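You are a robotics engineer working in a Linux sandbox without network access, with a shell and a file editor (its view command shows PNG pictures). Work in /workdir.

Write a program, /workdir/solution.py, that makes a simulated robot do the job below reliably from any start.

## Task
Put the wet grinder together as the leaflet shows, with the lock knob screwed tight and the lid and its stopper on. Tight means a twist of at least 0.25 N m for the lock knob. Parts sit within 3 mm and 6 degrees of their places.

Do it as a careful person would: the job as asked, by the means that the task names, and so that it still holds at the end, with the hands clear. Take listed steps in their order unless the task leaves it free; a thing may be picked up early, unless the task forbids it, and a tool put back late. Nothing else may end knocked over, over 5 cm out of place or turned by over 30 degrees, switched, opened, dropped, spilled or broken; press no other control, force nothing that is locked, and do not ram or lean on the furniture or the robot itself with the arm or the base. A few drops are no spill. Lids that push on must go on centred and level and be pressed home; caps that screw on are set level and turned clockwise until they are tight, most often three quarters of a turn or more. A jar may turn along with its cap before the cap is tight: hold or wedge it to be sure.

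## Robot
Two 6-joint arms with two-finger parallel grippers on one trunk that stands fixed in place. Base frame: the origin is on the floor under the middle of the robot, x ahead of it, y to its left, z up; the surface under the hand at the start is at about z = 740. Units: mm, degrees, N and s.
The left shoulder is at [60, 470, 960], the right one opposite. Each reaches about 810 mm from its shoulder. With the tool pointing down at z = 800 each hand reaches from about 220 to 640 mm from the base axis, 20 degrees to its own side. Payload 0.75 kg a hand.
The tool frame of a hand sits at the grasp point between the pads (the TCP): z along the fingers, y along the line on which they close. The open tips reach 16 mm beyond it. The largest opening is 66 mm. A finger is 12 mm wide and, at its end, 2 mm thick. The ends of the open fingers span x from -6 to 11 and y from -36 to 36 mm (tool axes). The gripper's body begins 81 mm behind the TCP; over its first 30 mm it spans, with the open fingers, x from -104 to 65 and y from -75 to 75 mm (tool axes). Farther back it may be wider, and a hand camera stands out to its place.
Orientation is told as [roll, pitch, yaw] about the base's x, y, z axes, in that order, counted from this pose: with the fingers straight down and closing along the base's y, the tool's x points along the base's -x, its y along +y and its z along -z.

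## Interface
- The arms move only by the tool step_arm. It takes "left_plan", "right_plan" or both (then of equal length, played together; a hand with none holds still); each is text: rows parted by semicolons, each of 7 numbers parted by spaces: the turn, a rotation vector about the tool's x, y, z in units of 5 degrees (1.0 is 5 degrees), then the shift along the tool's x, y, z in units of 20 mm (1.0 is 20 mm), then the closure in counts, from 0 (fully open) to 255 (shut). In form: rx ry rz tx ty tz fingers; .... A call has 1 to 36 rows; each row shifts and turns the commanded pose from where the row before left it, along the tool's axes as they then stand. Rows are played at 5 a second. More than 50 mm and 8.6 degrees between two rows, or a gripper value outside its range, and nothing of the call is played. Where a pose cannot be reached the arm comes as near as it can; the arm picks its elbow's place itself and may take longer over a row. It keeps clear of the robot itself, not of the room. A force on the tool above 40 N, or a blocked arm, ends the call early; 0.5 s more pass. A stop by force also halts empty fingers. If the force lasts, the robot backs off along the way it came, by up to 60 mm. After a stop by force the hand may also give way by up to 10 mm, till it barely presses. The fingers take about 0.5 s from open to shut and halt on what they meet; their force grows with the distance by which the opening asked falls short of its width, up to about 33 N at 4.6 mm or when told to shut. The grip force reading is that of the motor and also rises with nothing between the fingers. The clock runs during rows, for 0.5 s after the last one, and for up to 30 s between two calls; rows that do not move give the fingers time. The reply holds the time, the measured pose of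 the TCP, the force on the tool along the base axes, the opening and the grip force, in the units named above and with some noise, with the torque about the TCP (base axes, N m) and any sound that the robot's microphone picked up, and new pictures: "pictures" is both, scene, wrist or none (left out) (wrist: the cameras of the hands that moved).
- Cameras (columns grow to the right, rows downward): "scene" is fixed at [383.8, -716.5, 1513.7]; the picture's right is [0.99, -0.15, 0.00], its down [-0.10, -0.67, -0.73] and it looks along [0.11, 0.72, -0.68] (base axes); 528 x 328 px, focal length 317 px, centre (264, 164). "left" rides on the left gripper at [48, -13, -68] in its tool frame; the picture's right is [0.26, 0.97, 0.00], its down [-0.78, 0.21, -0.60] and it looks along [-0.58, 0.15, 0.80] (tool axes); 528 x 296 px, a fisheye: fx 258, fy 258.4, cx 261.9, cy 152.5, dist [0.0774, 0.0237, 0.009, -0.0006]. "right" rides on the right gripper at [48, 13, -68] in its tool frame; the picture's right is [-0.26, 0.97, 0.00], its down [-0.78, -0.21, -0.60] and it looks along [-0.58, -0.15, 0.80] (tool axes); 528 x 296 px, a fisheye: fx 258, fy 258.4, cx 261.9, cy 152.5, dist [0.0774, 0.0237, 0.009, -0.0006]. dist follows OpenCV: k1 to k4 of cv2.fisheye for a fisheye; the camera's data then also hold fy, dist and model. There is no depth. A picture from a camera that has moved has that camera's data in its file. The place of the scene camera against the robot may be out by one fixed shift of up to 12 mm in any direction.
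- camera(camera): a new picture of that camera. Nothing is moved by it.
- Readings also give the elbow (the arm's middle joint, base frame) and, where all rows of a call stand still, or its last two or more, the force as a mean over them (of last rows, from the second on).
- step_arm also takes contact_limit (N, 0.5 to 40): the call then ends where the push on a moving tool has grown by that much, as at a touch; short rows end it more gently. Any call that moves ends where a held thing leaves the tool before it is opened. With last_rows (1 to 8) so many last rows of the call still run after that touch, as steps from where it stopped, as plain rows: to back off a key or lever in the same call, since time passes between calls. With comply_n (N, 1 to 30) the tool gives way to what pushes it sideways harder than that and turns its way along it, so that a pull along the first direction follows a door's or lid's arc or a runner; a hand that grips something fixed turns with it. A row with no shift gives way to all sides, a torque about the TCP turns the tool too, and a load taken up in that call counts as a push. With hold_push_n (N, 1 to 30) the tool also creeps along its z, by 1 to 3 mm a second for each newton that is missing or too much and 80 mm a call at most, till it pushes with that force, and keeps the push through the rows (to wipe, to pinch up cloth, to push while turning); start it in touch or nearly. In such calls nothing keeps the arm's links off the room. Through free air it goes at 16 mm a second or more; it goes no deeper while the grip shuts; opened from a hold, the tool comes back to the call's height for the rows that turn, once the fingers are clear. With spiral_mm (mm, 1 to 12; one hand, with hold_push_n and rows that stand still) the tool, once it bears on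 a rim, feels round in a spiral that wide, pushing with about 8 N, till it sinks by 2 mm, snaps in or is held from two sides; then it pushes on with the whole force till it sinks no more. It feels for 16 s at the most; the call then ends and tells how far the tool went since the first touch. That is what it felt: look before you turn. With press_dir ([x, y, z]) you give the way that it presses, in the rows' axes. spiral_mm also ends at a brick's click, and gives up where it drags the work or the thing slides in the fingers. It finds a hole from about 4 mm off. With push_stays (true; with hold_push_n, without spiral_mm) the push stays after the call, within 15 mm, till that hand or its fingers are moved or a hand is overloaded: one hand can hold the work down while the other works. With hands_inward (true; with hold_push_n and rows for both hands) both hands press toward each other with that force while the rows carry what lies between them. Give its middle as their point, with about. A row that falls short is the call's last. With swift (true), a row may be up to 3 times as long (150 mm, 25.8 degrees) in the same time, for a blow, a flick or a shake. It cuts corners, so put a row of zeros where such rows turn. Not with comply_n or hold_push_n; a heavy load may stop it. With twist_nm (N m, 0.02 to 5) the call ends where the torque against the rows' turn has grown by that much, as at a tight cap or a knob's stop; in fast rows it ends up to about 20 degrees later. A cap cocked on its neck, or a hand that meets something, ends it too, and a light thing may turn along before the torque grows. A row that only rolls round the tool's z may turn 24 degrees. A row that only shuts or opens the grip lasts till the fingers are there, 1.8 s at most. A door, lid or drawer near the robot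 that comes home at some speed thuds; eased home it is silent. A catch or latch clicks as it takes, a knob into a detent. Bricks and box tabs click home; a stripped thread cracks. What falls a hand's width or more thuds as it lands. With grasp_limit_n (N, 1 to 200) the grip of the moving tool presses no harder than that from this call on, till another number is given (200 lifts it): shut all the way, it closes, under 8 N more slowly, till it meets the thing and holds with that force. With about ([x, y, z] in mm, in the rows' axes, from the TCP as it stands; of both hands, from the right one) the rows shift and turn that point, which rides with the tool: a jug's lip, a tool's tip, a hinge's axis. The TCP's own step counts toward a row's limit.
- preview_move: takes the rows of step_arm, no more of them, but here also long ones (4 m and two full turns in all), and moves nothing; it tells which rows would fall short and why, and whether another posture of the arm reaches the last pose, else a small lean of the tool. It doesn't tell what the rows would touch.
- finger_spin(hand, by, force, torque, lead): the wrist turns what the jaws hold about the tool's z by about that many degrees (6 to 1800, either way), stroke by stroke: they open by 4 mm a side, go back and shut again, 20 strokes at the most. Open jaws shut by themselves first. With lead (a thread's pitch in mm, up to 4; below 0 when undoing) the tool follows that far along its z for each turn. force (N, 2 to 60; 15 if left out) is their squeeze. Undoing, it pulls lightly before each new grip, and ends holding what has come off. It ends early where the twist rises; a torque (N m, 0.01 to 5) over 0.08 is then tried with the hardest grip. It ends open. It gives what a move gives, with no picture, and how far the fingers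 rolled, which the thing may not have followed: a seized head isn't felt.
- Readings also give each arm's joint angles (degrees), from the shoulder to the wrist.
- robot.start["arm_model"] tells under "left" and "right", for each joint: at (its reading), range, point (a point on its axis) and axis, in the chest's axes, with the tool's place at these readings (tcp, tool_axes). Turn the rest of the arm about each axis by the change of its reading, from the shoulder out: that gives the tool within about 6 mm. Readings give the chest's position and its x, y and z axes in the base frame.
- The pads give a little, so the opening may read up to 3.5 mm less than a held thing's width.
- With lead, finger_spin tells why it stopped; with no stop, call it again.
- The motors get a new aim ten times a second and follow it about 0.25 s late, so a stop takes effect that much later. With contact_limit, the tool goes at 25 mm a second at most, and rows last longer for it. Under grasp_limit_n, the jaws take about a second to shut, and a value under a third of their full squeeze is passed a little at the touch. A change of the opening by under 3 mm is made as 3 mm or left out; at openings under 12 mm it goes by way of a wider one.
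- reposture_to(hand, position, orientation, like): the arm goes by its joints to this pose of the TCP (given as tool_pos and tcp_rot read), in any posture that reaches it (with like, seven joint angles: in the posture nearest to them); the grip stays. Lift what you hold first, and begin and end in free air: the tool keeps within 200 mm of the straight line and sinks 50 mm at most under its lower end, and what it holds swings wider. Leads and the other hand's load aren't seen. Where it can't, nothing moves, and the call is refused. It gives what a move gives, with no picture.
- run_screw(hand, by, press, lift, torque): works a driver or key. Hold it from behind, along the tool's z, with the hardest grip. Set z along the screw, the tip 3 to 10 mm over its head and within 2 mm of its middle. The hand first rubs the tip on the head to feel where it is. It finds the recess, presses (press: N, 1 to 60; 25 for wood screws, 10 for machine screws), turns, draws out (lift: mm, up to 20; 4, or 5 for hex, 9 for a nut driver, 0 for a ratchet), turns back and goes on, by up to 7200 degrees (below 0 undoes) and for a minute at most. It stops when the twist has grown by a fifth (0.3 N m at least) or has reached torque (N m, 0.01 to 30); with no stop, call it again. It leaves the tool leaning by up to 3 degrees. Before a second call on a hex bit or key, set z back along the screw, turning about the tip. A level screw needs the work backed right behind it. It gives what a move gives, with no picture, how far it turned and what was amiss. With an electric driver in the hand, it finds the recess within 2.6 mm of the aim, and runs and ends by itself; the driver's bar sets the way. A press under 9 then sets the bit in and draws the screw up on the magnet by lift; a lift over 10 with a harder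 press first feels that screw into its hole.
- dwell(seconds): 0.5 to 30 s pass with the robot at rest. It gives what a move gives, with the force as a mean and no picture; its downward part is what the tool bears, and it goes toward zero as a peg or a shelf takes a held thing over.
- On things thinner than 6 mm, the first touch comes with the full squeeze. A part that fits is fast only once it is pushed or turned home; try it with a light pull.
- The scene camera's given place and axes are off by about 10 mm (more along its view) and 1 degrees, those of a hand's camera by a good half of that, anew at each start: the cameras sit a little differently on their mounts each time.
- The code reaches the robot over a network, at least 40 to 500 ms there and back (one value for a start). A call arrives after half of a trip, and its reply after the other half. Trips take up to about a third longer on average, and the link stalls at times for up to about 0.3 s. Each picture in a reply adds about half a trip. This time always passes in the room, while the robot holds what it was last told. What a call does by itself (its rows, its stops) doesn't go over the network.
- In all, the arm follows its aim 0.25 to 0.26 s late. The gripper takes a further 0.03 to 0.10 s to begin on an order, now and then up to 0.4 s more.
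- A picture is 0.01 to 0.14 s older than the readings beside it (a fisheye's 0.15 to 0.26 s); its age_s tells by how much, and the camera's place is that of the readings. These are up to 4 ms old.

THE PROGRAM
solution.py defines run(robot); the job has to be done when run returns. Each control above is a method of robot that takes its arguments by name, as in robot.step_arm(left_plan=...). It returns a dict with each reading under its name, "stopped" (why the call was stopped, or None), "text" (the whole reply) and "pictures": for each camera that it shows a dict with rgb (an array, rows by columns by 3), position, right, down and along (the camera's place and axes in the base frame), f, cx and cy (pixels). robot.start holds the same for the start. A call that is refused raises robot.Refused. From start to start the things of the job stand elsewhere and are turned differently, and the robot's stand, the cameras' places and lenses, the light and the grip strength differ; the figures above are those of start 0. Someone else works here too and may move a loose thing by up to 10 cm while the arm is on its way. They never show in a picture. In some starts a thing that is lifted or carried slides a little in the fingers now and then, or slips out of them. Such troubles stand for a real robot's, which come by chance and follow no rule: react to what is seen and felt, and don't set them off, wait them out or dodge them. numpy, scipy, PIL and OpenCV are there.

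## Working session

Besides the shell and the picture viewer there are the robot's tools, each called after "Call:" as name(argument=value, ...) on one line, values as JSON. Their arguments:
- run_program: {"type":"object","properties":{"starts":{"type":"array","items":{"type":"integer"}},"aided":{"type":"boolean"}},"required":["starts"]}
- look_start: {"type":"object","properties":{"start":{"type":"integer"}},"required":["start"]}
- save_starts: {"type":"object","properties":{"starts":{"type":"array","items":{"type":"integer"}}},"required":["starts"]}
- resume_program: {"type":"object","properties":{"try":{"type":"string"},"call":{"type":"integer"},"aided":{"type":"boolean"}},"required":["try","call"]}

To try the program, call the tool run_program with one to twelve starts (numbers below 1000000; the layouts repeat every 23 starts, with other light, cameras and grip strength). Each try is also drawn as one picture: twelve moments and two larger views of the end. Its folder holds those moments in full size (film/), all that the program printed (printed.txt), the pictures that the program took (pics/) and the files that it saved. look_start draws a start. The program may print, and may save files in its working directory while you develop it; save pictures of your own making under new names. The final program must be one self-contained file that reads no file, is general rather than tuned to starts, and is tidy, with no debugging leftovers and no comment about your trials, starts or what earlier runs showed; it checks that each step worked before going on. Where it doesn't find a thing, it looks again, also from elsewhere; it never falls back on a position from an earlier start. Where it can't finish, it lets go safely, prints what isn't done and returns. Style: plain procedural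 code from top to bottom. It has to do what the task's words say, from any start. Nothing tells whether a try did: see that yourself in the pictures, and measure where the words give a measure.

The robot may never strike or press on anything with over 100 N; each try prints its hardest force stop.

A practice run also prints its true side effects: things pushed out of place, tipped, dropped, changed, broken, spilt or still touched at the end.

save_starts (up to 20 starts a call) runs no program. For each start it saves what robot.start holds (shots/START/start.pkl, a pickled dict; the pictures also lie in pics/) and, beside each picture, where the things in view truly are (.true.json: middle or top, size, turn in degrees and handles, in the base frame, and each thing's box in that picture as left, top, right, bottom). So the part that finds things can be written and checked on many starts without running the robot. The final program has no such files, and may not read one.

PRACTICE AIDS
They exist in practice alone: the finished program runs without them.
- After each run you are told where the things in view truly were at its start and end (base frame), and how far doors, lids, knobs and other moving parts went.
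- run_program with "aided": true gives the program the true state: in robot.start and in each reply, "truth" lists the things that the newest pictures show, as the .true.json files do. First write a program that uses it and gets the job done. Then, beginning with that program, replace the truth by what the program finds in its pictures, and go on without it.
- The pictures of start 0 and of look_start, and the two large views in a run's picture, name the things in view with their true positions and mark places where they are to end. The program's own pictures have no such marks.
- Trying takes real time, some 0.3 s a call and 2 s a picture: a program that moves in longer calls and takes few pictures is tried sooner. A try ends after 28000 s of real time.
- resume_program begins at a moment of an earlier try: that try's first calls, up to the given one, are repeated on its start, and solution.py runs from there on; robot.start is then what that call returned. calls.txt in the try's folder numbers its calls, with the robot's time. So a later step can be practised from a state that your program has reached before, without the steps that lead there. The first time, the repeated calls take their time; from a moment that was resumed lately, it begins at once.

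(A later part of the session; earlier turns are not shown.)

```bash
cd /workdir; cat src/10_kinematics.py src/25_shapes.py src/30_camera.py
```

```text
"""Assembles the wet grinder with both arms. Units are mm, degrees and N; poses are 4 x 4 matrices."""
from itertools import product
from types import SimpleNamespace

import cv2
import numpy as np
from scipy.sparse.csgraph import dijkstra
from scipy.spatial import ConvexHull
from scipy.spatial.transform import Rotation

cv2.setNumThreads(1)

LEFT, RIGHT = "left", "right"
HANDS = (LEFT, RIGHT)
TABLE = 740.0
MAT = 748.0
UP = np.array([0.0, 0.0, 1.0])

state = SimpleNamespace()


class Trouble(Exception):
    """A step did not work out."""


# ---------------------------------------------------------------- geometry

def norm(v):
    return np.linalg.norm(v, axis=-1)


def unit(v):
    v = np.asarray(v, float)
    return v / (norm(v)[..., None] + 1e-12)


def wrap(angle, period=360.0):
    return (angle + period / 2) % period - period / 2


def frame(position=(0, 0, 0), rotation=np.eye(3)):
    pose = np.eye(4)
    pose[:3, :3], pose[:3, 3] = rotation, position
    return pose


def shift(x=0.0, y=0.0, z=0.0):
    return frame((x, y, z))


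def axis_turn(axis, degrees):
    c, s = np.cos(np.radians(degrees)), np.sin(np.radians(degrees))
    i, j = (axis + 1) % 3, (axis + 2) % 3
    pose = np.eye(4)
    pose[i, i], pose[i, j], pose[j, i], pose[j, j] = c, -s, s, c
    return pose


def rx(degrees):
    return axis_turn(0, degrees)


def ry(degrees):
    return axis_turn(1, degrees)


def rz(degrees):
    return axis_turn(2, degrees)


def twist(v):
    """Pose from a shift (mm) and a rotation vector (degrees)."""
    return frame(v[:3], cv2.Rodrigues(np.radians(np.asarray(v[3:6], float)))[0])


def untwist(pose):
    return np.r_[pose[:3, 3], np.degrees(Rotation.from_matrix(pose[:3, :3]).as_rotvec())]


def inv(pose):
    return frame(-pose[:3, :3].T @ pose[:3, 3], pose[:3, :3].T)


def apply(pose, points):
    return np.asarray(points, float) @ pose[:3, :3].T + pose[:3, 3]


def blend(a, b, share):
    return a @ twist(untwist(inv(a) @ b) * share)


def heading(v):
    return np.degrees(np.arctan2(v[1], v[0]))


def angle(a, b):
    return np.degrees(np.arccos(np.clip(unit(a) @ unit(b), -1, 1)))


def pointing(position, azimuth, lean, spin=0.0):
    """Tool pose that leans from straight down toward an azimuth; spin 0 has the camera underneath."""
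    return frame(position) @ rz(azimuth) @ ry(180 - lean) @ rz(spin)


# ---------------------------------------------------------------- arm model

SHOULDER = {LEFT: np.array([60.0, 470.0, 960.0]), RIGHT: np.array([60.0, -470.0, 960.0])}
SENSE = {LEFT: -1.0, RIGHT: 1.0}
UPPER_ARM, FOREARM, HAND_LENGTH = (59.5, 0.0, 300.0), 300.0, 199.7
LOWEST = np.array([-170.0, -95.0, 19.0, -170.0, 10.0, -171.0])
HIGHEST = np.array([170.0, 69.5, 160.0, 170.0, 123.0, 171.0])


def links(hand, q):
    """Frames of the upper arm, the forearm and the tool at the joint angles q."""
    s = SENSE[hand]
    upper = frame(SHOULDER[hand]) @ rz(s * q[0]) @ ry(q[1])
    fore = upper @ frame(UPPER_ARM) @ ry(q[2]) @ rz(s * q[3])
    tool = fore @ shift(z=FOREARM) @ ry(q[4]) @ rz(s * q[5]) @ shift(z=HAND_LENGTH)
    return upper, fore, tool


def forward(hand, q):
    return links(hand, q)[2]


def inverse(hand, pose, flip=False):
    """Elbow-up joint angles for a tool pose or an array of them; out of reach the arm is stretched toward it."""
    s = SENSE[hand]
    x, y, z = np.moveaxis(pose[..., :3, 3] - pose[..., :3, 2] * HAND_LENGTH - SHOULDER[hand], -1, 0)
    upper, crank = np.hypot(UPPER_ARM[0], UPPER_ARM[2]), np.arctan2(UPPER_ARM[0], UPPER_ARM[2])
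    bend = np.arccos(np.clip((x * x + y * y + z * z - upper ** 2 - FOREARM ** 2) / (2 * upper * FOREARM), -1, 1))
    pitch = np.arctan2(np.hypot(x, y), z) - np.arctan2(FOREARM * np.sin(bend), upper + FOREARM * np.cos(bend))
    waist = np.arctan2(y, x)
    cos_w, sin_w, cos_p, sin_p = (f(a)[..., None] for a in (waist, pitch + bend) for f in (np.cos, np.sin))
    ahead = cos_w * pose[..., 0, :3] + sin_w * pose[..., 1, :3]
    mx, my = cos_p * ahead - sin_p * pose[..., 2, :3], cos_w * pose[..., 1, :3] - sin_w * pose[..., 0, :3]
    mz = sin_p * ahead + cos_p * pose[..., 2, :3]
    side = -1 if flip else 1
    roll, spin = np.arctan2(side * my[..., 2], side * mx[..., 2]), np.arctan2(side * mz[..., 1], -side * mz[..., 0])
    return np.degrees(np.stack([s * waist, pitch - crank, bend + crank, s * roll, side * np.arccos(mz[..., 2].clip(-1, 1)), s * spin], -1))


def slack(q):
    """Degrees left to the nearest joint limit; the stretched elbow and wrist count as limits."""
    return np.minimum(q - LOWEST, HIGHEST - q).min(-1)


def mounting(hand, errors):
    """Where the arm truly stands. errors: six joint offsets, the camera's and the stand's twist."""
    return frame(SHOULDER[hand]) @ twist(errors[12:18]) @ frame(-SHOULDER[hand])


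def true_tool(hand, q):
    arm = state.arms[hand]
    return arm.stand @ forward(hand, q + arm.errors[:6]) @ arm.jaws


def true_camera(hand, q, errors=None):
    errors, given = state.arms[hand].errors if errors is None else errors, state.arms[hand].mount
    seat = frame(given[:3, 3] + errors[6:9], twist(errors[6:12])[:3, :3] @ given[:3, :3])
    return mounting(hand, errors) @ forward(hand, q + errors[:6]) @ seat


def lens(hand):
    """The hand camera's pose in the tool frame."""
    return inv(true_tool(hand, LOWEST)) @ true_camera(hand, LOWEST)


def joints_for(hand, pose):
    """Joint readings at which the tool truly has this pose."""
    arm = state.arms[hand]
    return inverse(hand, inv(arm.stand) @ pose @ inv(arm.jaws)) - arm.errors[:6]


def tool_pose(hand):
    return true_tool(hand, state.arms[hand].q)


def bearing(hand, position):
    return heading(np.asarray(position)[:2] - SHOULDER[hand][:2])


# ---------------------------------------------------------------- shapes

CELL = 0.5


def distance_map(polygon):
    """Signed distances to a polygon on a grid around it."""
    low = polygon.min(0) - 30
    size = ((polygon.max(0) + 30 - low) / CELL).astype(int)
    mask = np.zeros(size[::-1], np.uint8)
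    cv2.fillPoly(mask, [((polygon - low) / CELL * 16).round().astype(np.int32)], 1, shift=4)
    outer, inner = (cv2.distanceTransform(m, cv2.DIST_L2, cv2.DIST_MASK_PRECISE) for m in (1 - mask, mask))
    return low, (CELL * (outer - np.maximum(inner - 1, 0))).astype(np.float16)


def look_up(chart, x, y):
    low, image = chart
    u, v = (x - low[0]) / CELL + 0.5, (y - low[1]) / CELL + 0.5
    i, j = u.clip(0, image.shape[1] - 1), v.clip(0, image.shape[0] - 1)
    return image[j.astype(int), i.astype(int)] + 0.8 * CELL * np.hypot(u - i, v - j)


def circle(radii, count=48):
    turns = np.arange(count) * 2 * np.pi / count
    return np.c_[np.cos(turns), np.sin(turns)] * np.reshape(radii, (-1, 1))


def rectangle(x0, x1, y0, y1):
    return np.array([(x0, y0), (x1, y0), (x1, y1), (x0, y1)], float)


def sweep(colour, outline, profile, hollow=False):
    """A body along z: an outline (None for a turned body) widened by each (offset, z) of a profile."""
    profile = np.array(profile, float)
    ring = circle(0.3) if outline is None else np.array(outline, float)
    sides = unit(np.roll(ring, -1, 0) - ring) @ [[0, -1], [1, 0]]
    mitre = (sides + np.roll(sides, 1, 0)) / (1 + (sides * np.roll(sides, 1, 0)).sum(1))[:, None]
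    offsets = profile[:, 0] - 0.3 if outline is None else profile[:, 0]
    corners = np.array([np.c_[ring + max(offset, -0.2 if offset < -90 else offset) * mitre, np.full(len(ring), z)]
                        for offset, z in zip(offsets, profile[:, 1])])
    slopes = unit(np.roll(profile, -1, 0) - profile) @ [[0, -1], [1, 0]]
    faces = np.array([np.c_[outward * sides, np.full(len(ring), upward)] for outward, upward in slopes])
    real = (profile[:, 0] > -90)
    edges = np.r_[np.concatenate([corners, np.roll(corners, -1, 1), faces, np.roll(faces, 1, 0)], -1)[real],
                  np.concatenate([corners, np.roll(corners, -1, 0), faces, np.roll(faces, 1, 1)], -1)[real & np.roll(real, -1)]]
    edges = edges.reshape(-1, 4, 3)
    if hollow:
        edges[:, 2:] *= np.where(np.abs(edges[:, 2:, 2:]) > 0.5, 1, -1)
    return SimpleNamespace(colour=colour, edges=edges, hollow=hollow, planes=None, profile=distance_map(profile),
                           outline=None if outline is None else distance_map(ring))


def turned(colour, *profile):
    """A turned body from its (radius, z) corners, going outward, up and back."""
    ends = [] if profile[0][0] != 0 else [(-99, profile[-1][1]), (-99, profile[0][1])]
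    return sweep(colour, None, [p for p in profile if p[0] != 0] + ends)


def prism(colour, outline, z0, z1, hollow=False):
    return sweep(colour, outline, [(0, z0), (0, z1), (-99, z1), (-99, z0)], hollow)


def block_corners(sections):
    return np.array([[(x, y, z) for x, y in rectangle(x0, x1, y0, y1)] for z, x0, x1, y0, y1 in sections])


def block(sections, spacing, pose=np.eye(4)):
    """A convex body from its cross-sections (z, x0, x1, y0, y1)."""
    rings = apply(pose, block_corners(sections))
    planes = np.unique(ConvexHull(rings.reshape(-1, 3)).equations.round(5), axis=0)
    lines = [line for a, b in zip(rings, rings[1:]) for line in zip(a, b)]
    for a, b in zip(rings, rings[1:]):
        for ring in np.linspace(a, b, int(abs(a[0, 2] - b[0, 2]) / spacing) + 2):
            lines += zip(ring, np.roll(ring, -1, 0))
    edges = []
    for a, b in lines:
        heights = planes[:, :3] @ (a + b) / 2 + planes[:, 3]
        touching = planes[heights > heights.max() - 0.01, :3]
        edges.append((a, b, touching[0], touching[-1]))
    return SimpleNamespace(colour="any", edges=edges, hollow=False, planes=planes)


def local_distance(shape, points):
    x, y, z = apply(shape.laid, points).T
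    result = np.full(len(x), 999.0)
    for body in shape.bodies:
        if body.planes is not None:
            away = (points @ body.planes[:, :3].T + body.planes[:, 3]).max(1)
        else:
            away = look_up(body.profile, np.hypot(x, y) if body.outline is None else look_up(body.outline, x, y), z)
        result = np.maximum(result, -away) if body.hollow else np.minimum(result, away)
    return result


def make_shape(bodies, spacing, laid=np.eye(4)):
    """Joins bodies and lists points along their edges, each with its tangent and its two faces' normals."""
    rows, colours = [], []
    for body in bodies:
        for a, b, n, m in body.edges:
            count = int(norm(b - a) / spacing) + 1
            rows += [(a + (b - a) * (k + 0.5) / count, (b - a) / count, n, m) for k in range(count)]
            colours += [body.colour] * count
    rows = np.array(rows) @ laid[:3, :3]
    rows[:, 0] += inv(laid)[:3, 3]
    shape = SimpleNamespace(bodies=bodies, laid=laid)
    outside = local_distance(shape, rows[:, 0] + 1.2 * unit(rows[:, 2] + rows[:, 3])) > 0.1
    shape.points, shape.steps, shape.normals = rows[outside, 0], rows[outside, 1], rows[outside, 2:]
    shape.colours = np.array(colours)[outside]
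    shape.sharp = (shape.normals[:, 0] * shape.normals[:, 1]).sum(1) < 0.75
    shape.middle = (shape.points.min(0) + shape.points.max(0)) / 2
    shape.radius = norm(shape.points - shape.middle).max()
    farthest_first = shape.points[np.argsort(-norm(shape.points - shape.middle))]
    shape.skin = farthest_first[np.unique((farthest_first / (1.8 * spacing)).round(), axis=0, return_index=True)[1]]
    return shape


FINGER = ((16, -2, 8.5, 0, 1.5), (-45, -19, 24, 0, 24), (-75, -28, 24, 0, 28))
FINGER_OUTLINE = ((16, -1.7, 8.4, 0, 0.1), (-36, -11.8, 20.7, -0.3, 17.8))
PALM = (((-75, -30, 8, -77, 77), (-97, -30, 8, -77, 77)), ((-97, -40, 25, -40, 40), (-215, -40, 40, -40, 40)),
        ((-95, -120, -30, -30, 30), (-137, -120, -30, -30, 30)), ((-66, 30, 65, -32, 32), (-100, 8, 65, -32, 32)))


def make_shapes():
    """The robot's hand and the grinder's parts. A part's origin is under its middle; a roller's is its stone's middle."""
    turns = np.arange(48) * np.pi / 24
    squircle = circle(100 / (np.abs(np.cos(turns)) ** 5 + np.abs(np.sin(turns)) ** 5) ** 0.2)
    channel = np.array([(16.3, -16.3), (16.3, -14.2), (31.5, -14.2), (31.5, -8.2), (27.5, -8.2), (27.5, -12.1), (16.3, -12.1),
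                        (16.3, 12.1), (27.5, 12.1), (27.5, 8.2), (31.5, 8.2), (31.5, 14.2), (16.3, 14.2)])
    quarters = [rz(-90 * k)[:2, :2] for k in range(4)]
    lips = [prism("cream", rectangle(27.5, 31.5, *ys) @ turn, 0, 58.7) for turn in quarters for ys in ((-12, -6), (6, 12))]
    blade = [(7.6, 22), (16, 22), (16, 0), (72, 0), (78, 6), (78, 68), (72, 74), (7.6, 74)]
    shapes = {
        "finger": make_shape([block(FINGER, 6)], 4),
        "jaws": make_shape([block(FINGER_OUTLINE, 99, pose) for pose in finger_poses(np.eye(4), FULL_OPENING)], 1),
        "palm": make_shape([block(sections, 16) for sections in PALM], 10),
        "forearm": make_shape([block(((-30, -45, 45, -45, 45), (FOREARM + 20, -40, 40, -40, 40)), 40)], 25),
        "board": make_shape([prism("mat", rectangle(-135, 135, -165, 165), 0, 8)], 12),
        "mat": make_shape([prism("mat", rectangle(-233, 233, -125, 125), 0, 8)], 12),
        "leaflet": make_shape([block(((0, 0, 300, -210, 210), (260, 149, 151, -210, 210)), 300)], 15),
        "base": make_shape([sweep("red", squircle, [(21, 8), (23.3, 13), (21.5, 108), (12, 126.5), (2, 130.5), (-99, 130.5), (-99, 8)]),
                            prism("clear", 1.14 * squircle, 0, 9), turned("any", (0, 130), (78, 130), (78, 138), (0, 138))], 8),
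        "post": make_shape([turned("any", (0, 138), (7.4, 138), (7.4, 212.5), (3.8, 213), (3.8, 269), (0, 269)),
                            prism("any", rectangle(-6.25, 6.25, -4, 4), 211, 228.3)], 2),
        "drum": make_shape([turned("any", (8.5, 0), (104, 0), (104, 90), (107, 94), (106, 95.5), (102.5, 95.5), (102, 17.3), (94, 17.4),
                                   (13, 17.3), (13, 74.5), (8.5, 74.5))], 6),
        "holder": make_shape([prism("cream", np.concatenate([channel @ turn for turn in quarters]), 0, 62)] + lips
                             + [prism("any", rectangle(-6.8, 6.8, -4.5, 4.5), 45, 62.01, hollow=True)], 3),
        "roller": make_shape([turned("stone", (0, -25), (31, -25), (33.7, -22), (33.7, 22), (31, 25), (0, 25)),
                              turned("any", (0, 24), (5, 24), (5, 34.5), (8.6, 34.5), (8.6, 41.3), (0, 41.3)),
                              turned("cream", (0, -26.5), (11, -26.5), (11, -24), (0, -24))], 3, ry(-90)),
        "wiper": make_shape([prism("teal", blade, -2.5, 2.5), prism("teal", rectangle(0, 7.6, 22, 74), -8.7, 8.7)], 3, rx(-90)),
        "plate": make_shape([turned("cream", (4.3, 0), (30.8, 0), (30.8, 4), (14, 5.5), (14, 16), (4.3, 16))], 3),
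        "ring": make_shape([turned("orange", (4.3, 0), (11.9, 0), (11.9, 12), (4.3, 12))], 2),
        "knob": make_shape([prism("black", circle(18.5 + 1.05 * np.cos(6 * turns) + 0.15 * np.cos(12 * turns)), 9.5, 22.3),
                            turned("black", (4, 0), (10, 0), (10, 11), (4, 11)), turned("black", (0, 21), (17, 21), (17, 24), (0, 24))], 2),
        "lid": make_shape([turned("red", (99.5, 7.5), (107.5, 7.5), (107.5, 10.7), (99.5, 10.7)),
                           turned("clear", (0, 0), (99, 0), (99, 50), (90, 60), (23, 70), (0, 70)),
                           turned("red", (19.5, 69.5), (24.2, 69.5), (24.2, 88), (19.5, 88))], 6),
        "stopper": make_shape([turned("red", (0, 0), (18, 0), (19, 11), (24, 11), (24, 13.5), (9, 15), (9, 29), (0, 29))], 3),
    }
    shapes["jaws"].sharp[:] = False
    return shapes


def kind_of(name):
    return name.split()[0]


def shape_of(name):
    return state.shapes[kind_of(name)]


MIRROR = np.diag([1.0, -1.0, 1.0, 1.0])


def finger_poses(tool, opening):
    return [tool @ side @ shift(y=opening / 2) for side in (np.eye(4), MIRROR)]


def arm_things(hand, q, opening):
    """The forearm, the palm and the two fingers as (shape, pose)."""
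    arm = state.arms[hand]
    fore, tool = (arm.stand @ link for link in links(hand, q + arm.errors[:6])[1:])
    tool = tool @ arm.jaws
    return ([(state.shapes["forearm"], fore), (state.shapes["palm"], tool)]
            + [(state.shapes["finger"], pose) for pose in finger_poses(tool, opening)])


def distance(things, points, reach=30.0):
    """Distance from each point to the nearest of the (shape, pose) things; beyond reach it is only a bound."""
    result = np.full(len(points), reach)
    for shape, pose in things:
        near = np.flatnonzero(norm(points - apply(pose, shape.middle)) < shape.radius + reach)
        if len(near):
            result[near] = np.minimum(result[near], local_distance(shape, apply(inv(pose), points[near])))
    return result


# ---------------------------------------------------------------- cameras

def make_view(hand, picture):
    """A hand camera's picture with the joint angles at which it was taken."""
    arm = state.arms[hand]
    q = inverse(hand, picture_pose(picture) @ inv(arm.mount), arm.q[4] < 0)
    view = SimpleNamespace(hand=hand, q=q, pose=true_camera(hand, q), rgb=picture["rgb"],
                           focal=np.array([picture["f"], picture["fy"]]), dist=np.array(picture["dist"]),
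                           centre=np.array([picture["cx"], picture["cy"]]),
                           hands={h: (q if h == hand else a.q, a.opening) for h, a in state.arms.items()},
                           held={h: (name, grasp.copy()) for h, (name, grasp) in state.held.items()})
    view.clear = np.pad(~finger_mask(view, 3)[1:-1, 1:-1], 1).astype(np.float32)
    return view


def project(view, points):
    """Pixels of points given in the base frame."""
    p = (np.asarray(points, float) - view.pose[:3, 3]) @ view.pose[:3, :3]
    r = norm(p[..., :2]) + 1e-9
    t = np.arctan2(r, p[..., 2])
    bent = t * np.polyval(np.r_[view.dist[::-1], 1.0], np.minimum(t * t, 2.0))
    return p[..., :2] * (bent / r)[..., None] * view.focal + view.centre


def camera_rays(view, pixels):
    """Unit rays in the camera's own frame."""
    p = (np.asarray(pixels, float) - view.centre) / view.focal
    r = norm(p) + 1e-9
    t = np.linspace(0, 1.4, 300)
    t = np.interp(r, t * np.polyval(np.r_[view.dist[::-1], 1.0], t * t), t)
    return np.concatenate([p * (np.sin(t) / r)[..., None], np.cos(t)[..., None]], -1)


def rays(view, pixels):
    return camera_rays(view, pixels) @ view.pose[:3, :3].T


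def in_picture(view, pixels, border=2.0):
    height, width = view.rgb.shape[:2]
    return ((pixels >= border) & (pixels <= np.array([width, height]) - 1 - border)).all(-1)


def sample(image, pixels):
    """Interpolated picture values at any array of pixels."""
    flat = np.asarray(pixels, np.float32).reshape(-1, 2)
    padded = np.zeros((len(flat) // 1024 * 1024 + 1024, 2), np.float32)
    padded[:len(flat)] = flat
    values = cv2.remap(image, padded.reshape(-1, 1024, 2), None, cv2.INTER_LINEAR, borderMode=cv2.BORDER_REPLICATE)
    return values.reshape((-1,) + image.shape[2:])[:len(flat)].reshape(np.shape(pixels)[:-1] + image.shape[2:])


def finger_mask(view, margin):
    """True where the camera's own fingers may cover the picture."""
    mask = np.zeros(view.rgb.shape[:2], np.uint8)
    tool = view.pose @ inv(lens(view.hand))
    for pose in finger_poses(tool, view.hands[view.hand][1]):
        corners = apply(pose, block_corners(FINGER))
        cuts = [np.linspace(a, b, 10) for a, b in zip(corners, corners[1:])]
        cuts = project(view, np.concatenate(cuts))
        for a, b in zip(cuts, cuts[1:]):
            cv2.fillConvexPoly(mask, cv2.convexHull(np.r_[a, b].round().astype(np.int32)), 1)
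    return cv2.dilate(mask, cv2.getStructuringElement(cv2.MORPH_ELLIPSE, (2 * margin + 1,) * 2)) > 0
```

```bash
cd /workdir; cat src/40_fitting.py src/45_finding.py src/60_survey.py
```

```text
# ---------------------------------------------------------------- colours

def hues(hand, rgb):
    """Red and blue against green as logarithms, without the camera's cast, and the brightness."""
    rgb = np.asarray(rgb, np.float32) + 6
    tint = state.arms[hand].tint
    return np.log(rgb[..., 0] / rgb[..., 1]) - tint[0], np.log(rgb[..., 2] / rgb[..., 1]) - tint[1], rgb.max(-1) - 6


def balance_colours(views):
    """Takes each camera's cast from the commonest hue of the table's wood."""
    spots = np.stack(np.meshgrid(np.arange(280, 780, 8), np.arange(-700, 700, 8), TABLE), -1).reshape(-1, 3)
    for hand in HANDS:
        seen = [(view, project(view, spots)) for view in views if view.hand == hand]
        rgb = np.concatenate([sample(view.rgb, pixels[sample(view.clear, pixels) > 0.9]) for view, pixels in seen])
        off = np.transpose(hues(hand, rgb[is_wood(rgb) & (rgb[:, 0] < 240)])[:2]) - (0.33, -0.47)
        cast = np.zeros(2)
        for width in np.geomspace(0.15, 0.06, 12):
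            cast = np.average(off, 0, np.exp(-0.5 * (norm(off - cast) / width) ** 2) + 1e-12)
        state.arms[hand].tint = state.arms[hand].tint + cast


def between(value, low, high, soft):
    return np.clip(np.minimum(value - low, high - value) / soft + 0.5, 0, 1)


def likeness(colour, hand, rgb):
    """From 0 to 1: how well pixels suit a named colour."""
    red, blue, light = hues(hand, rgb)
    if colour == "red":
        return between(red + 1.2 * np.minimum(blue, 0), 0.32, 9, 0.2) * between(blue, -0.3, 0.7, 0.15)
    if colour == "orange":
        return between(red - 0.5 * blue, 0.78, 9, 0.15) * between(blue, -9, -0.4, 0.2) * between(light, 90, 999, 30)
    if colour == "teal":
        return between(red, -9, -0.35, 0.2) * between(blue, -0.45, 0.12, 0.1)
    if colour == "mat":
        return between(blue - red, 0.22, 9, 0.12) * between(blue, 0.08, 9, 0.06)
    if colour == "wood":
        return between(red, 0.1, 0.62, 0.06) * between(blue, -0.9, -0.17, 0.08) * between(light, 45, 999, 10)
    plain = between(red, -0.1, 0.19, 0.08) * between(blue, -0.33, 0.08, 0.08)
    if colour == "cream":
        return plain * between(light, 110, 999, 50)
    if colour == "black":
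        return between(light, -99, 85, 40) * between(red, -0.35, 0.3, 0.15) * between(blue, -0.45, 0.3, 0.15)
    return plain


# ---------------------------------------------------------------- fitting shapes to pictures

def surroundings(view, without=()):
    """What may hide things in a picture: the parts, the fingers and the other arm."""
    poses = dict(state.poses)
    poses.update({name: true_tool(hand, view.hands[hand][0]) @ grasp for hand, (name, grasp) in view.held.items()})
    things = [(shape_of(name), pose) for name, pose in poses.items() if name not in without]
    for hand, (q, opening) in view.hands.items():
        if hand != view.hand or "jaws" not in without:
            things += arm_things(hand, q, opening)[2 if hand == view.hand else 0:]
    return things


def unhidden(things, points, eye):
    """Which points have a free line of sight to the eye."""
    way, length = unit(eye - points), norm(eye - points)
    gone, free, active = np.full(len(points), 1.5), np.ones(len(points), bool), np.arange(len(points))
    middle, spread = points.mean(0), norm(points - points.mean(0)).max()
    line = np.linspace(middle, eye, 12)
    things = [(s, pose) for s, pose in things if norm(line - apply(pose, s.middle)).min() < s.radius + spread + 20]
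    while len(active):
        away = distance(things, points[active] + way[active] * gone[active, None], 60.0)
        free[active[away < -0.3]] = False
        gone[active] += np.maximum(away, 0.8 + 0.04 * gone[active])
        active = active[free[active] & (gone[active] < length[active] - 10)]
    return free


def visible_edges(shape, pose, view, things):
    """Points on the outlines and creases that a picture shows, with the way outward from each in the picture."""
    eye = view.pose[:3, 3]
    facing = (shape.normals * (apply(inv(pose), eye) - shape.points)[:, None]).sum(-1) > 0
    outline = facing[:, 0] != facing[:, 1]
    index = np.flatnonzero((outline | (facing[:, 0] & shape.sharp)) & (shape.colours != "clear"))
    index = index[in_picture(view, project(view, apply(pose, shape.points[index])), 4)]
    if len(index):
        index = index[unhidden(things + [(shape, pose)], apply(pose, shape.points[index] + 0.3 * shape.normals[index].sum(1)), eye)]
    points = apply(pose, shape.points[index])
    pixels = project(view, points)
    along = (project(view, points + 0.1 * shape.steps[index] @ pose[:3, :3].T) - pixels) * 10
    across = unit(along) @ [[0, -1], [1, 0]]
    bulge = project(view, points + 0.1 * shape.normals[index].sum(1) @ pose[:3, :3].T) - pixels
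    across *= np.where((bulge * across).sum(1) < 0, -1, 1)[:, None]
    return SimpleNamespace(points=points, pixels=pixels, across=across, outline=outline[index], colours=shape.colours[index],
                           weights=np.minimum(norm(along), 5) / 5 * np.where(outline[index], 1, 0.6))


def edge_peaks(view, edges, offsets):
    """How strongly the picture shows an edge of the right colour at each offset across each point."""
    along = edges.across @ [[0, -1], [1, 0]]
    places = edges.pixels[:, None] + edges.across[:, None] * offsets[:, None]
    image = view.rgb.astype(np.float32)
    rgb = np.mean([sample(image, places + k * along[:, None]) for k in (-2, -1, 0, 1, 2)], 0)
    change = np.roll(rgb, -2, 1) - np.roll(rgb, 2, 1)
    grey = change.mean(-1)
    slope = np.hypot(grey * np.where(edges.colours == "stone", 0.12, 1)[:, None], 1.2 * norm(change - grey[..., None]))
    peaks = (slope > np.roll(slope, 1, 1)) & (slope >= np.roll(slope, -1, 1)) & in_picture(view, places)
    peaks[:, :4] = peaks[:, -4:] = False
    rival = cv2.dilate(slope.astype(np.float32), np.ones((1, 11), np.uint8))
    strength = peaks * slope ** 2 / (slope ** 2 + 100) * slope / (rival + 1e-6)
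    for colour in set(edges.colours) - {"any"}:
        rows = edges.colours == colour
        suits = likeness(colour, view.hand, rgb[rows])
        inner, outer = np.roll(suits, 4, 1), np.roll(suits, -4, 1)
        strength[rows] *= 0.1 + 0.9 * np.where(edges.outline[rows, None], inner * (1 - 0.5 * outer), np.minimum(inner, outer))
    return strength.astype(np.float32)


def spread_peaks(peaks, width):
    """Gives each peak a bell of this width in samples."""
    reach = int(2.5 * width) + 1
    padded = np.pad(peaks, ((0, 0), (reach, reach)))
    return np.max([padded[:, reach + k:reach + k + peaks.shape[1]] * np.float32(np.exp(-0.5 * (k / width) ** 2))
                   for k in range(-reach, reach + 1)], 0)


def nudge(pose, centre, change):
    """Shifts a pose and turns it about a point, both along the outer axes."""
    return frame(centre) @ twist(change) @ frame(-centre) @ pose


def fit(name, pose, views, spread, carrier=None, rounds=3, pivot=None):
    """Fits a part's pose to pictures, starting within about spread (3 shifts, 3 turns) of it.

    With a carrier, the pose is taken in that hand's tool frame. Returns the pose and the share of its edges found.
    """
    shape, spread = shape_of(name), np.array(spread, float) + 1e-6
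    frames = [true_tool(carrier, view.hands[carrier][0]) if carrier else np.eye(4) for view in views]
    things = [surroundings(view, [name]) for view in views]
    random, total, share = np.random.default_rng(0), np.zeros(6), 0.0
    for stage in range(rounds):
        search = spread * (1, 0.35, 0.1, 0.1)[stage]
        centre = apply(pose, shape.middle if pivot is None else pivot)
        slopes, found = [], []
        for view, outer, others in zip(views, frames, things):
            edges = visible_edges(shape, outer @ pose, view, others)
            if len(edges.points) > 3:
                moved = [apply(outer @ nudge(np.eye(4), centre, step) @ inv(outer), edges.points) for step in np.eye(6) * 0.01]
                slopes.append(((project(view, np.array(moved)) - edges.pixels) * edges.across).sum(-1).T * 100)
                found.append((view, edges))
        if not found:
            return pose, 0.0
        slopes, weights = np.concatenate(slopes), np.concatenate([edges.weights for _, edges in found])
        reach = int(np.clip(2.2 * np.percentile(norm(slopes * search), 80) + 5, 6, 45))
        offsets = np.arange(-reach, reach + 0.1, 0.5)
        peaks = np.concatenate([edge_peaks(view, edges, offsets) for view, edges in found])
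        rows, change = np.arange(len(peaks)), np.zeros(6)
        few = rows[::len(rows) // 500 + 1]
        for scale, count in ((1, 1500), (0.4, 400), (0.15, 300))[min(stage, 2):]:
            bells = spread_peaks(peaks[few], max(2.0, 0.7 * scale * np.median(norm(slopes * spread))))
            tries = change + np.r_[np.zeros((1, 6)), random.normal(size=(count, 6))] * spread * scale
            columns = (2 * (tries @ slopes[few].T + reach) + 0.5).clip(0, len(offsets) - 1).astype(int)
            score = bells[np.arange(len(few)), columns] @ weights[few] / weights[few].sum()
            change = tries[np.argmax(score - 0.004 * (((total + tries) / spread) ** 2).sum(1))]
        for width in (1.5, 1.2, 1.0, 0.8, 0.8, 0.8):
            pull = peaks * np.exp(-0.5 * ((offsets - (slopes @ change)[:, None]) / width) ** 2)
            target = pull @ offsets / (pull.sum(1) + 1e-9)
            weighted = slopes.T * weights * pull.max(1) * 0.3
            change = np.linalg.solve(weighted @ slopes + np.diag(spread ** -2), weighted @ target - total / spread ** 2)
        pose, total = nudge(pose, centre, change), total + change
        share = float(pull.max(1) @ weights / (weights.sum() + 3))
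    return pose, share


# ---------------------------------------------------------------- finding things

STEP = 4.0
GRID = np.stack(np.meshgrid(np.arange(120, 900, STEP), np.arange(-620, 760, STEP), indexing="ij"), -1)
SIGNS = {  # colour, height at which it is sought, turns to try, how far off a guess may be, share of a clear find
    "board": ("mat", 6, range(-30, 31, 5), 6, 0.1), "mat": ("mat", 6, range(-15, 16, 3), 8, 0.1),
    "leaflet": ("cream", 12, range(-20, 21, 4), 12, 0.35), "base": ("red", 126, range(0, 90, 15), 10, 0.37),
    "drum": ("stone", 23, [0], 10, 0.45), "lid": ("red", 87, [0], 5, 0.33),
    "roller": ("stone", 40, range(0, 360, 30), 6, 0.37), "wiper": ("teal", 55, range(0, 360, 10), 6, 0.42),
    "holder": ("cream", 45, range(0, 90, 22), 6, 0.37), "plate": ("cream", 10, [0], 4, 0.48),
    "stopper": ("red", 19, [0], 4, 0.45), "knob": ("black", 19, range(0, 60, 20), 4, 0.45),
    "ring": ("orange", 11, [0], 4, 0.45),
}
LYING = {"knob": [ry(44) @ rz(30)]}


def support(points):
    """Height of the table or of the mat under each point."""
    height = np.full(len(points), TABLE)
    for name in ("board", "mat"):
        if name in state.poses:
            local = apply(inv(state.poses[name]), points)[:, :2]
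            height[(np.abs(local) < shape_of(name).points[:, :2].max(0)).all(1)] = MAT
    return height


def set_down(name, pose):
    """The pose shifted up or down till the part rests on the table or a mat."""
    skin = apply(pose, shape_of(name).skin)
    return shift(z=(support(skin) - skin[:, 2]).max()) @ pose


def votes(colour, height, views):
    """For each spot of the grid at this height: the share of the pictures that show the colour rather than the table."""
    points = np.dstack([GRID, np.full(GRID.shape[:2], TABLE + height)]).astype(np.float32)
    yes, seen = np.zeros(GRID.shape[:2], np.float32), np.zeros(GRID.shape[:2], np.float32)
    for view in views:
        smooth, pixels = cv2.GaussianBlur(view.rgb, (0, 0), 0.8), project(view, points)
        suits = likeness(colour, view.hand, smooth)
        if colour == "stone":
            grain = np.abs(np.log((view.rgb[..., 1] + 20.0) / (cv2.GaussianBlur(view.rgb[..., 1], (0, 0), 2) + 20.0)))
            suits = suits * between(cv2.medianBlur(grain.astype(np.float32), 5), 0.035, 9, 0.03)
        against = sum(likeness(other, view.hand, smooth) for other in ("wood", "mat") if other != colour)
        weight = sample(view.clear, pixels) * np.minimum(1, 300 / norm(points - view.pose[:3, 3])) ** 2
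        yes += weight * sample((suits - 0.5 * against).astype(np.float32), pixels)
        seen += weight
    return yes / (seen + 0.3)


def guesses(name, views, lying, count):
    """Likely poses: where the colour's votes match the part's cross-section."""
    colour, height, turns = SIGNS[kind_of(name)][:3]
    shape = shape_of(name)
    lying = shift(z=-apply(lying, shape.skin)[:, 2].min()) @ lying
    top = apply(lying, shape.skin)[:, 2].max()
    if angle(lying[:3, 2], UP) > 20:
        height, turns = 4 + top / 2, range(0, 360, 20)
    tally = votes(colour, height, views)
    others = standing((name, "board", "mat"))
    spots = np.c_[GRID.reshape(-1, 2), np.full(GRID.size // 2, TABLE + height)]
    tally[(distance(others, spots).reshape(tally.shape) < 2) & (tally > 0)] = 0
    tally[GRID[..., 0] < state.table_edge] = -0.3
    if colour == "mat":
        tally[(GRID[..., 1] > 100) != (name == "mat")] = -0.3
    elif "leaflet" in state.poses:
        tally[apply(inv(state.poses["leaflet"]), spots)[:, 0].reshape(tally.shape) > -10] *= 0.3
    half = int((shape.radius + norm(shape.middle[:2]) + 20) / STEP)
    offsets = (np.stack(np.mgrid[-half:half + 1, -half:half + 1], -1) * STEP).reshape(-1, 2)
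    scores = []
    for turn in turns:
        away = np.min([local_distance(shape, apply(inv(rz(turn) @ lying), np.c_[offsets, np.full(len(offsets), z)]))
                       for z in (height - 8, height - 4, height)], 0).reshape(2 * half + 1, -1)
        platter = (norm(offsets).reshape(away.shape) < 78) & (name == "base")
        inside, halo = (away < 2) & ~platter, (away > 8) & (away < 20) | platter
        scores.append(cv2.filter2D(tally, -1, inside / inside.sum() - 0.8 * halo / halo.sum(), borderType=cv2.BORDER_REPLICATE))
    scores, places = np.array(scores), []
    while len(places) < count and scores.max() > 0.08:
        gap = norm(GRID - GRID.reshape(-1, 2)[scores.max(0).argmax()])
        nearby = np.where(gap < 1.6 * norm(shape.middle[:2]) + 12, scores, -1)
        places.append([])
        while len(places[-1]) < 4 and nearby.max() > 0.5 * scores.max():
            k, i, j = np.unravel_index(nearby.argmax(), nearby.shape)
            places[-1].append(shift(*GRID[i, j], TABLE) @ rz(turns[k]) @ lying)
            nearby[np.abs(wrap(np.array(turns) - turns[k])) < 18] = -1
        scores[:, gap < 0.8 * shape.radius] = 0
    return places


def best_views(name, pose, views, count):
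    """The nearest pictures that show a good part of a thing."""
    points = apply(pose, shape_of(name).skin[::9])
    worth = [sample(view.clear, project(view, points)).mean() / (norm(points - view.pose[:3, 3]).mean() + 50) for view in views]
    return [views[k] for k in np.argsort(worth)[::-1][:count] if worth[k] > 0]


def restings(name, pose):
    """The ways a part may rest at a place: level, or leaning on a mat's edge."""
    if name in ("board", "mat", "leaflet", "base"):
        return [pose]
    skin = apply(pose, shape_of(name).skin)
    raised = support(skin) > TABLE
    if raised.all() or not raised.any() or kind_of(name) in ("drum", "lid", "wiper"):
        return [set_down(name, pose)]
    uphill = rz(heading(skin[raised].mean(0) - skin[~raised].mean(0)))
    steepest = min(45, 1000 / shape_of(name).radius)
    return [set_down(name, nudge(pose, skin.mean(0), np.r_[0, 0, 0, -tilt * uphill[:3, 1]])) for tilt in np.linspace(0, steepest, 4)]


def looseness(name, pose, reach):
    """How far a fit may go from a guess at a resting part."""
    edge = np.ptp(support(apply(pose, shape_of(name).skin))) > 0 and name not in ("board", "mat", "base")
    edge = edge or angle(pose[:3, 2], UP) > 5
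    tilt = min(1.5 * reach, 300 / shape_of(name).radius) if edge else 0.4
    spin = 0 if len(SIGNS[kind_of(name)][2]) == 1 else min(2 * reach, 500 / shape_of(name).radius)
    return reach, reach, 2 if edge else 0.7, tilt, tilt, spin


def search(name, views):
    """The pose of a thing on the table that suits the pictures best, with the share of its edges found."""
    reach, clear = SIGNS[kind_of(name)][3:]
    places = [place for lying in [np.eye(4)] + LYING.get(kind_of(name), []) for place in guesses(name, views, lying, 3)]
    best = (np.eye(4), 0.0)
    for widening in (1, 2):
        for place in places:
            if best[1] < clear:
                near = best_views(name, place[0], views, 5)
                results = [fit(name, pose, near, looseness(name, pose, widening * reach), rounds=2)
                           for guess in place for pose in restings(name, guess)]
                pose, share = max(results, key=lambda result: result[1])
                if share > 0.6 * best[1]:
                    best = max(best, refine(name, pose, best_views(name, pose, views, 9), reach / 2), key=lambda result: result[1])
    return best


def refine(name, pose, views, reach):
    """Fits a resting part again, also turned in the ways that look nearly the same."""
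    pose, share = fit(name, pose, views, looseness(name, pose, reach))
    if name == "holder" and share < SIGNS[name][4]:
        pose = max((fit(name, pose @ rz(turn), views[:5], looseness(name, pose, 5)) for turn in (0, 22, 45, 68)), key=lambda result: result[1])[0]
    twin = {"holder": rz(90), "roller": rz(180), "wiper": shift(78) @ rz(180)}.get(kind_of(name))
    if twin is None:
        return pose, share
    return max((fit(name, pose @ turn, views, looseness(name, pose, 1.5), rounds=2) for turn in (np.eye(4), twin)), key=lambda result: result[1])


def table_edge(views):
    """How far ahead the table begins: where the wood's share rises most."""
    wood = np.mean(votes("wood", 0, views)[:50] > 0.2, 1)
    return GRID[np.argmax(wood[4:] - wood[:-4]) + 2, 0, 0]


# ---------------------------------------------------------------- surveying the table

SURVEY = {  # place of the tool, direction of its lean from the arm's own, lean, spin
    LEFT: [((300, 330, 1090), 0, 5, 0), ((330, 520, 980), -10, 10, 60), ((330, 540, 940), 30, 25, 140),
           ((480, 440, 1000), 35, 20, 70), ((520, 440, 960), -35, 35, -20), ((620, 380, 960), -30, 50, -110),
           ((450, 400, 1000), 0, 0, -160), ((380, 330, 1060), -40, 25, -130), ((420, 200, 1090), 20, 10, -60),
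           ((480, 180, 1080), 30, 45, 10), ((440, 60, 1080), -10, 35, 60), ((330, 190, 1090), 0, 5, 20),
           ((300, 300, 1030), -10, 10, 30)],
    RIGHT: [((300, -330, 1050), 0, 5, 0), ((330, -520, 960), 10, 10, -60), ((330, -500, 920), -30, 25, -140),
            ((480, -420, 960), -35, 20, -70), ((520, -420, 920), 35, 35, 20), ((620, -340, 940), 30, 50, 110),
            ((450, -350, 960), 0, 0, 160), ((380, -300, 1000), 40, 25, 130), ((520, -240, 1040), -20, 10, 60),
            ((620, -220, 1020), -10, 45, -10), ((440, -220, 1030), 10, 25, -60), ((320, -240, 980), 10, 5, -50),
            ((290, -110, 990), 0, 10, 70)],
}
THINGS = ("board", "mat", "leaflet", "base", "drum", "lid", "roller 1", "roller 2", "wiper 1", "wiper 2", "holder",
          "plate", "stopper", "knob", "ring")


def survey():
    """Takes pictures of the table with both hands, from above all that stands on it."""
    views = []
    for stations in zip(*SURVEY.values()):
        paths = {}
        for hand, (place, azimuth, lean, spin) in zip(SURVEY, stations):
            goal = joints_for(hand, pointing(place, bearing(hand, place) + azimuth, lean, spin))
            paths[hand] = timed(hand, [state.arms[hand].aim, goal])
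        count = max(map(len, paths.values()))
        if play({hand: path + path[-1:] * (count - len(path)) for hand, path in paths.items()})["stopped"]:
            raise Trouble("an arm was stopped while looking round")
        views += pictures(*HANDS)
    return views


def turn_to_vents(pose, views):
    """The base's pose turned so that its x axis, along which the post's flat lies, runs through the vents."""
    y, z = np.meshgrid(np.arange(-26, 27, 2.0), np.arange(28, 82.0))
    patch, evidence = np.dstack([np.full_like(y, 122), y, z]), np.zeros(2)
    for quarter in range(4):
        face = apply(pose @ rz(90 * quarter), patch)
        for view in views:
            way, pixels = view.pose[:3, 3] - face[27, 13], project(view, face)
            sharpness = unit(way) @ (pose @ rz(90 * quarter))[:3, 0] * view.focal[0] / norm(way)
            if sharpness > 0.35 and sample(view.clear, pixels).min() > 0.9:
                rows = sample(view.rgb.astype(np.float32), pixels).mean(1)
                light = np.log(rows.sum(1) + 30)
                ripple = np.std((light - np.convolve(light, np.ones(9) / 9, "same"))[5:-5])
                red = np.percentile(likeness("red", view.hand, rows), 70)
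                evidence[quarter % 2] += sharpness ** 2 * np.clip(red * ripple / 0.03 - 1, -1, 1)
    return pose if evidence[0] > evidence[1] else pose @ rz(90)


def note(name, pose):
    state.poses[name] = pose
    if name == "base":
        state.poses.update({"post": pose}, **{part: pose @ seat for part, seat in state.mounted.items()})
    if name == "leaflet":
        state.poses["leaflet 2"], state.poses["leaflet 3"] = pose @ shift(y=-200), pose @ shift(y=200)


def nearer_hand(point):
    return LEFT if point[1] > 0 else RIGHT


def look_around(point, away, turn=0):
    """Pictures of a place from three sides."""
    hand = nearer_hand(point)
    spots = np.c_[circle(60, 8), np.zeros(8)] + point
    return [look(hand, spots, line_of_sight(bearing(hand, point) + turn + azimuth, 60), away) for azimuth in (-100, 20, 140)]


def find(name, views):
    """Finds a thing in the pictures; where they leave a doubt it looks closer, and then all over the table."""
    places = [(x, y, TABLE + 30) for y in (-250, 0, 400) for x in (380, 620)]
    state.poses.pop(name, None)
    for attempt in range(5):
        pose, share = search(name, views)
        if share > SIGNS[kind_of(name)][4] - 0.04 * (attempt + 1):
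            return note(name, turn_to_vents(pose, views) if name == "base" else pose)
        if attempt % 2 == 0 and share > 0.15:
            views = views + look_around(apply(pose, shape_of(name).middle), 150 + shape_of(name).radius, 40 * attempt)
        else:
            views = [view for place in places for view in look_around(np.array(place), 280, 40 * attempt)]
    raise Trouble("the %s was not found" % name)


def take_stock():
    """Calibrates both arms and their cameras, and finds everything on the table."""
    views = survey()
    calibrate(views)
    balance_colours(views)
    find_jaws(views)
    state.table_edge = table_edge(views)
    doubtful = []
    for name in THINGS:
        pose, share = search(name, views)
        if share > 0:
            note(name, turn_to_vents(pose, views) if name == "base" else pose)
        if share < SIGNS[kind_of(name)][4] - 0.04 and name not in ("board", "mat", "leaflet"):
            doubtful.append(name)
    for name in doubtful:
        find(name, views)
```

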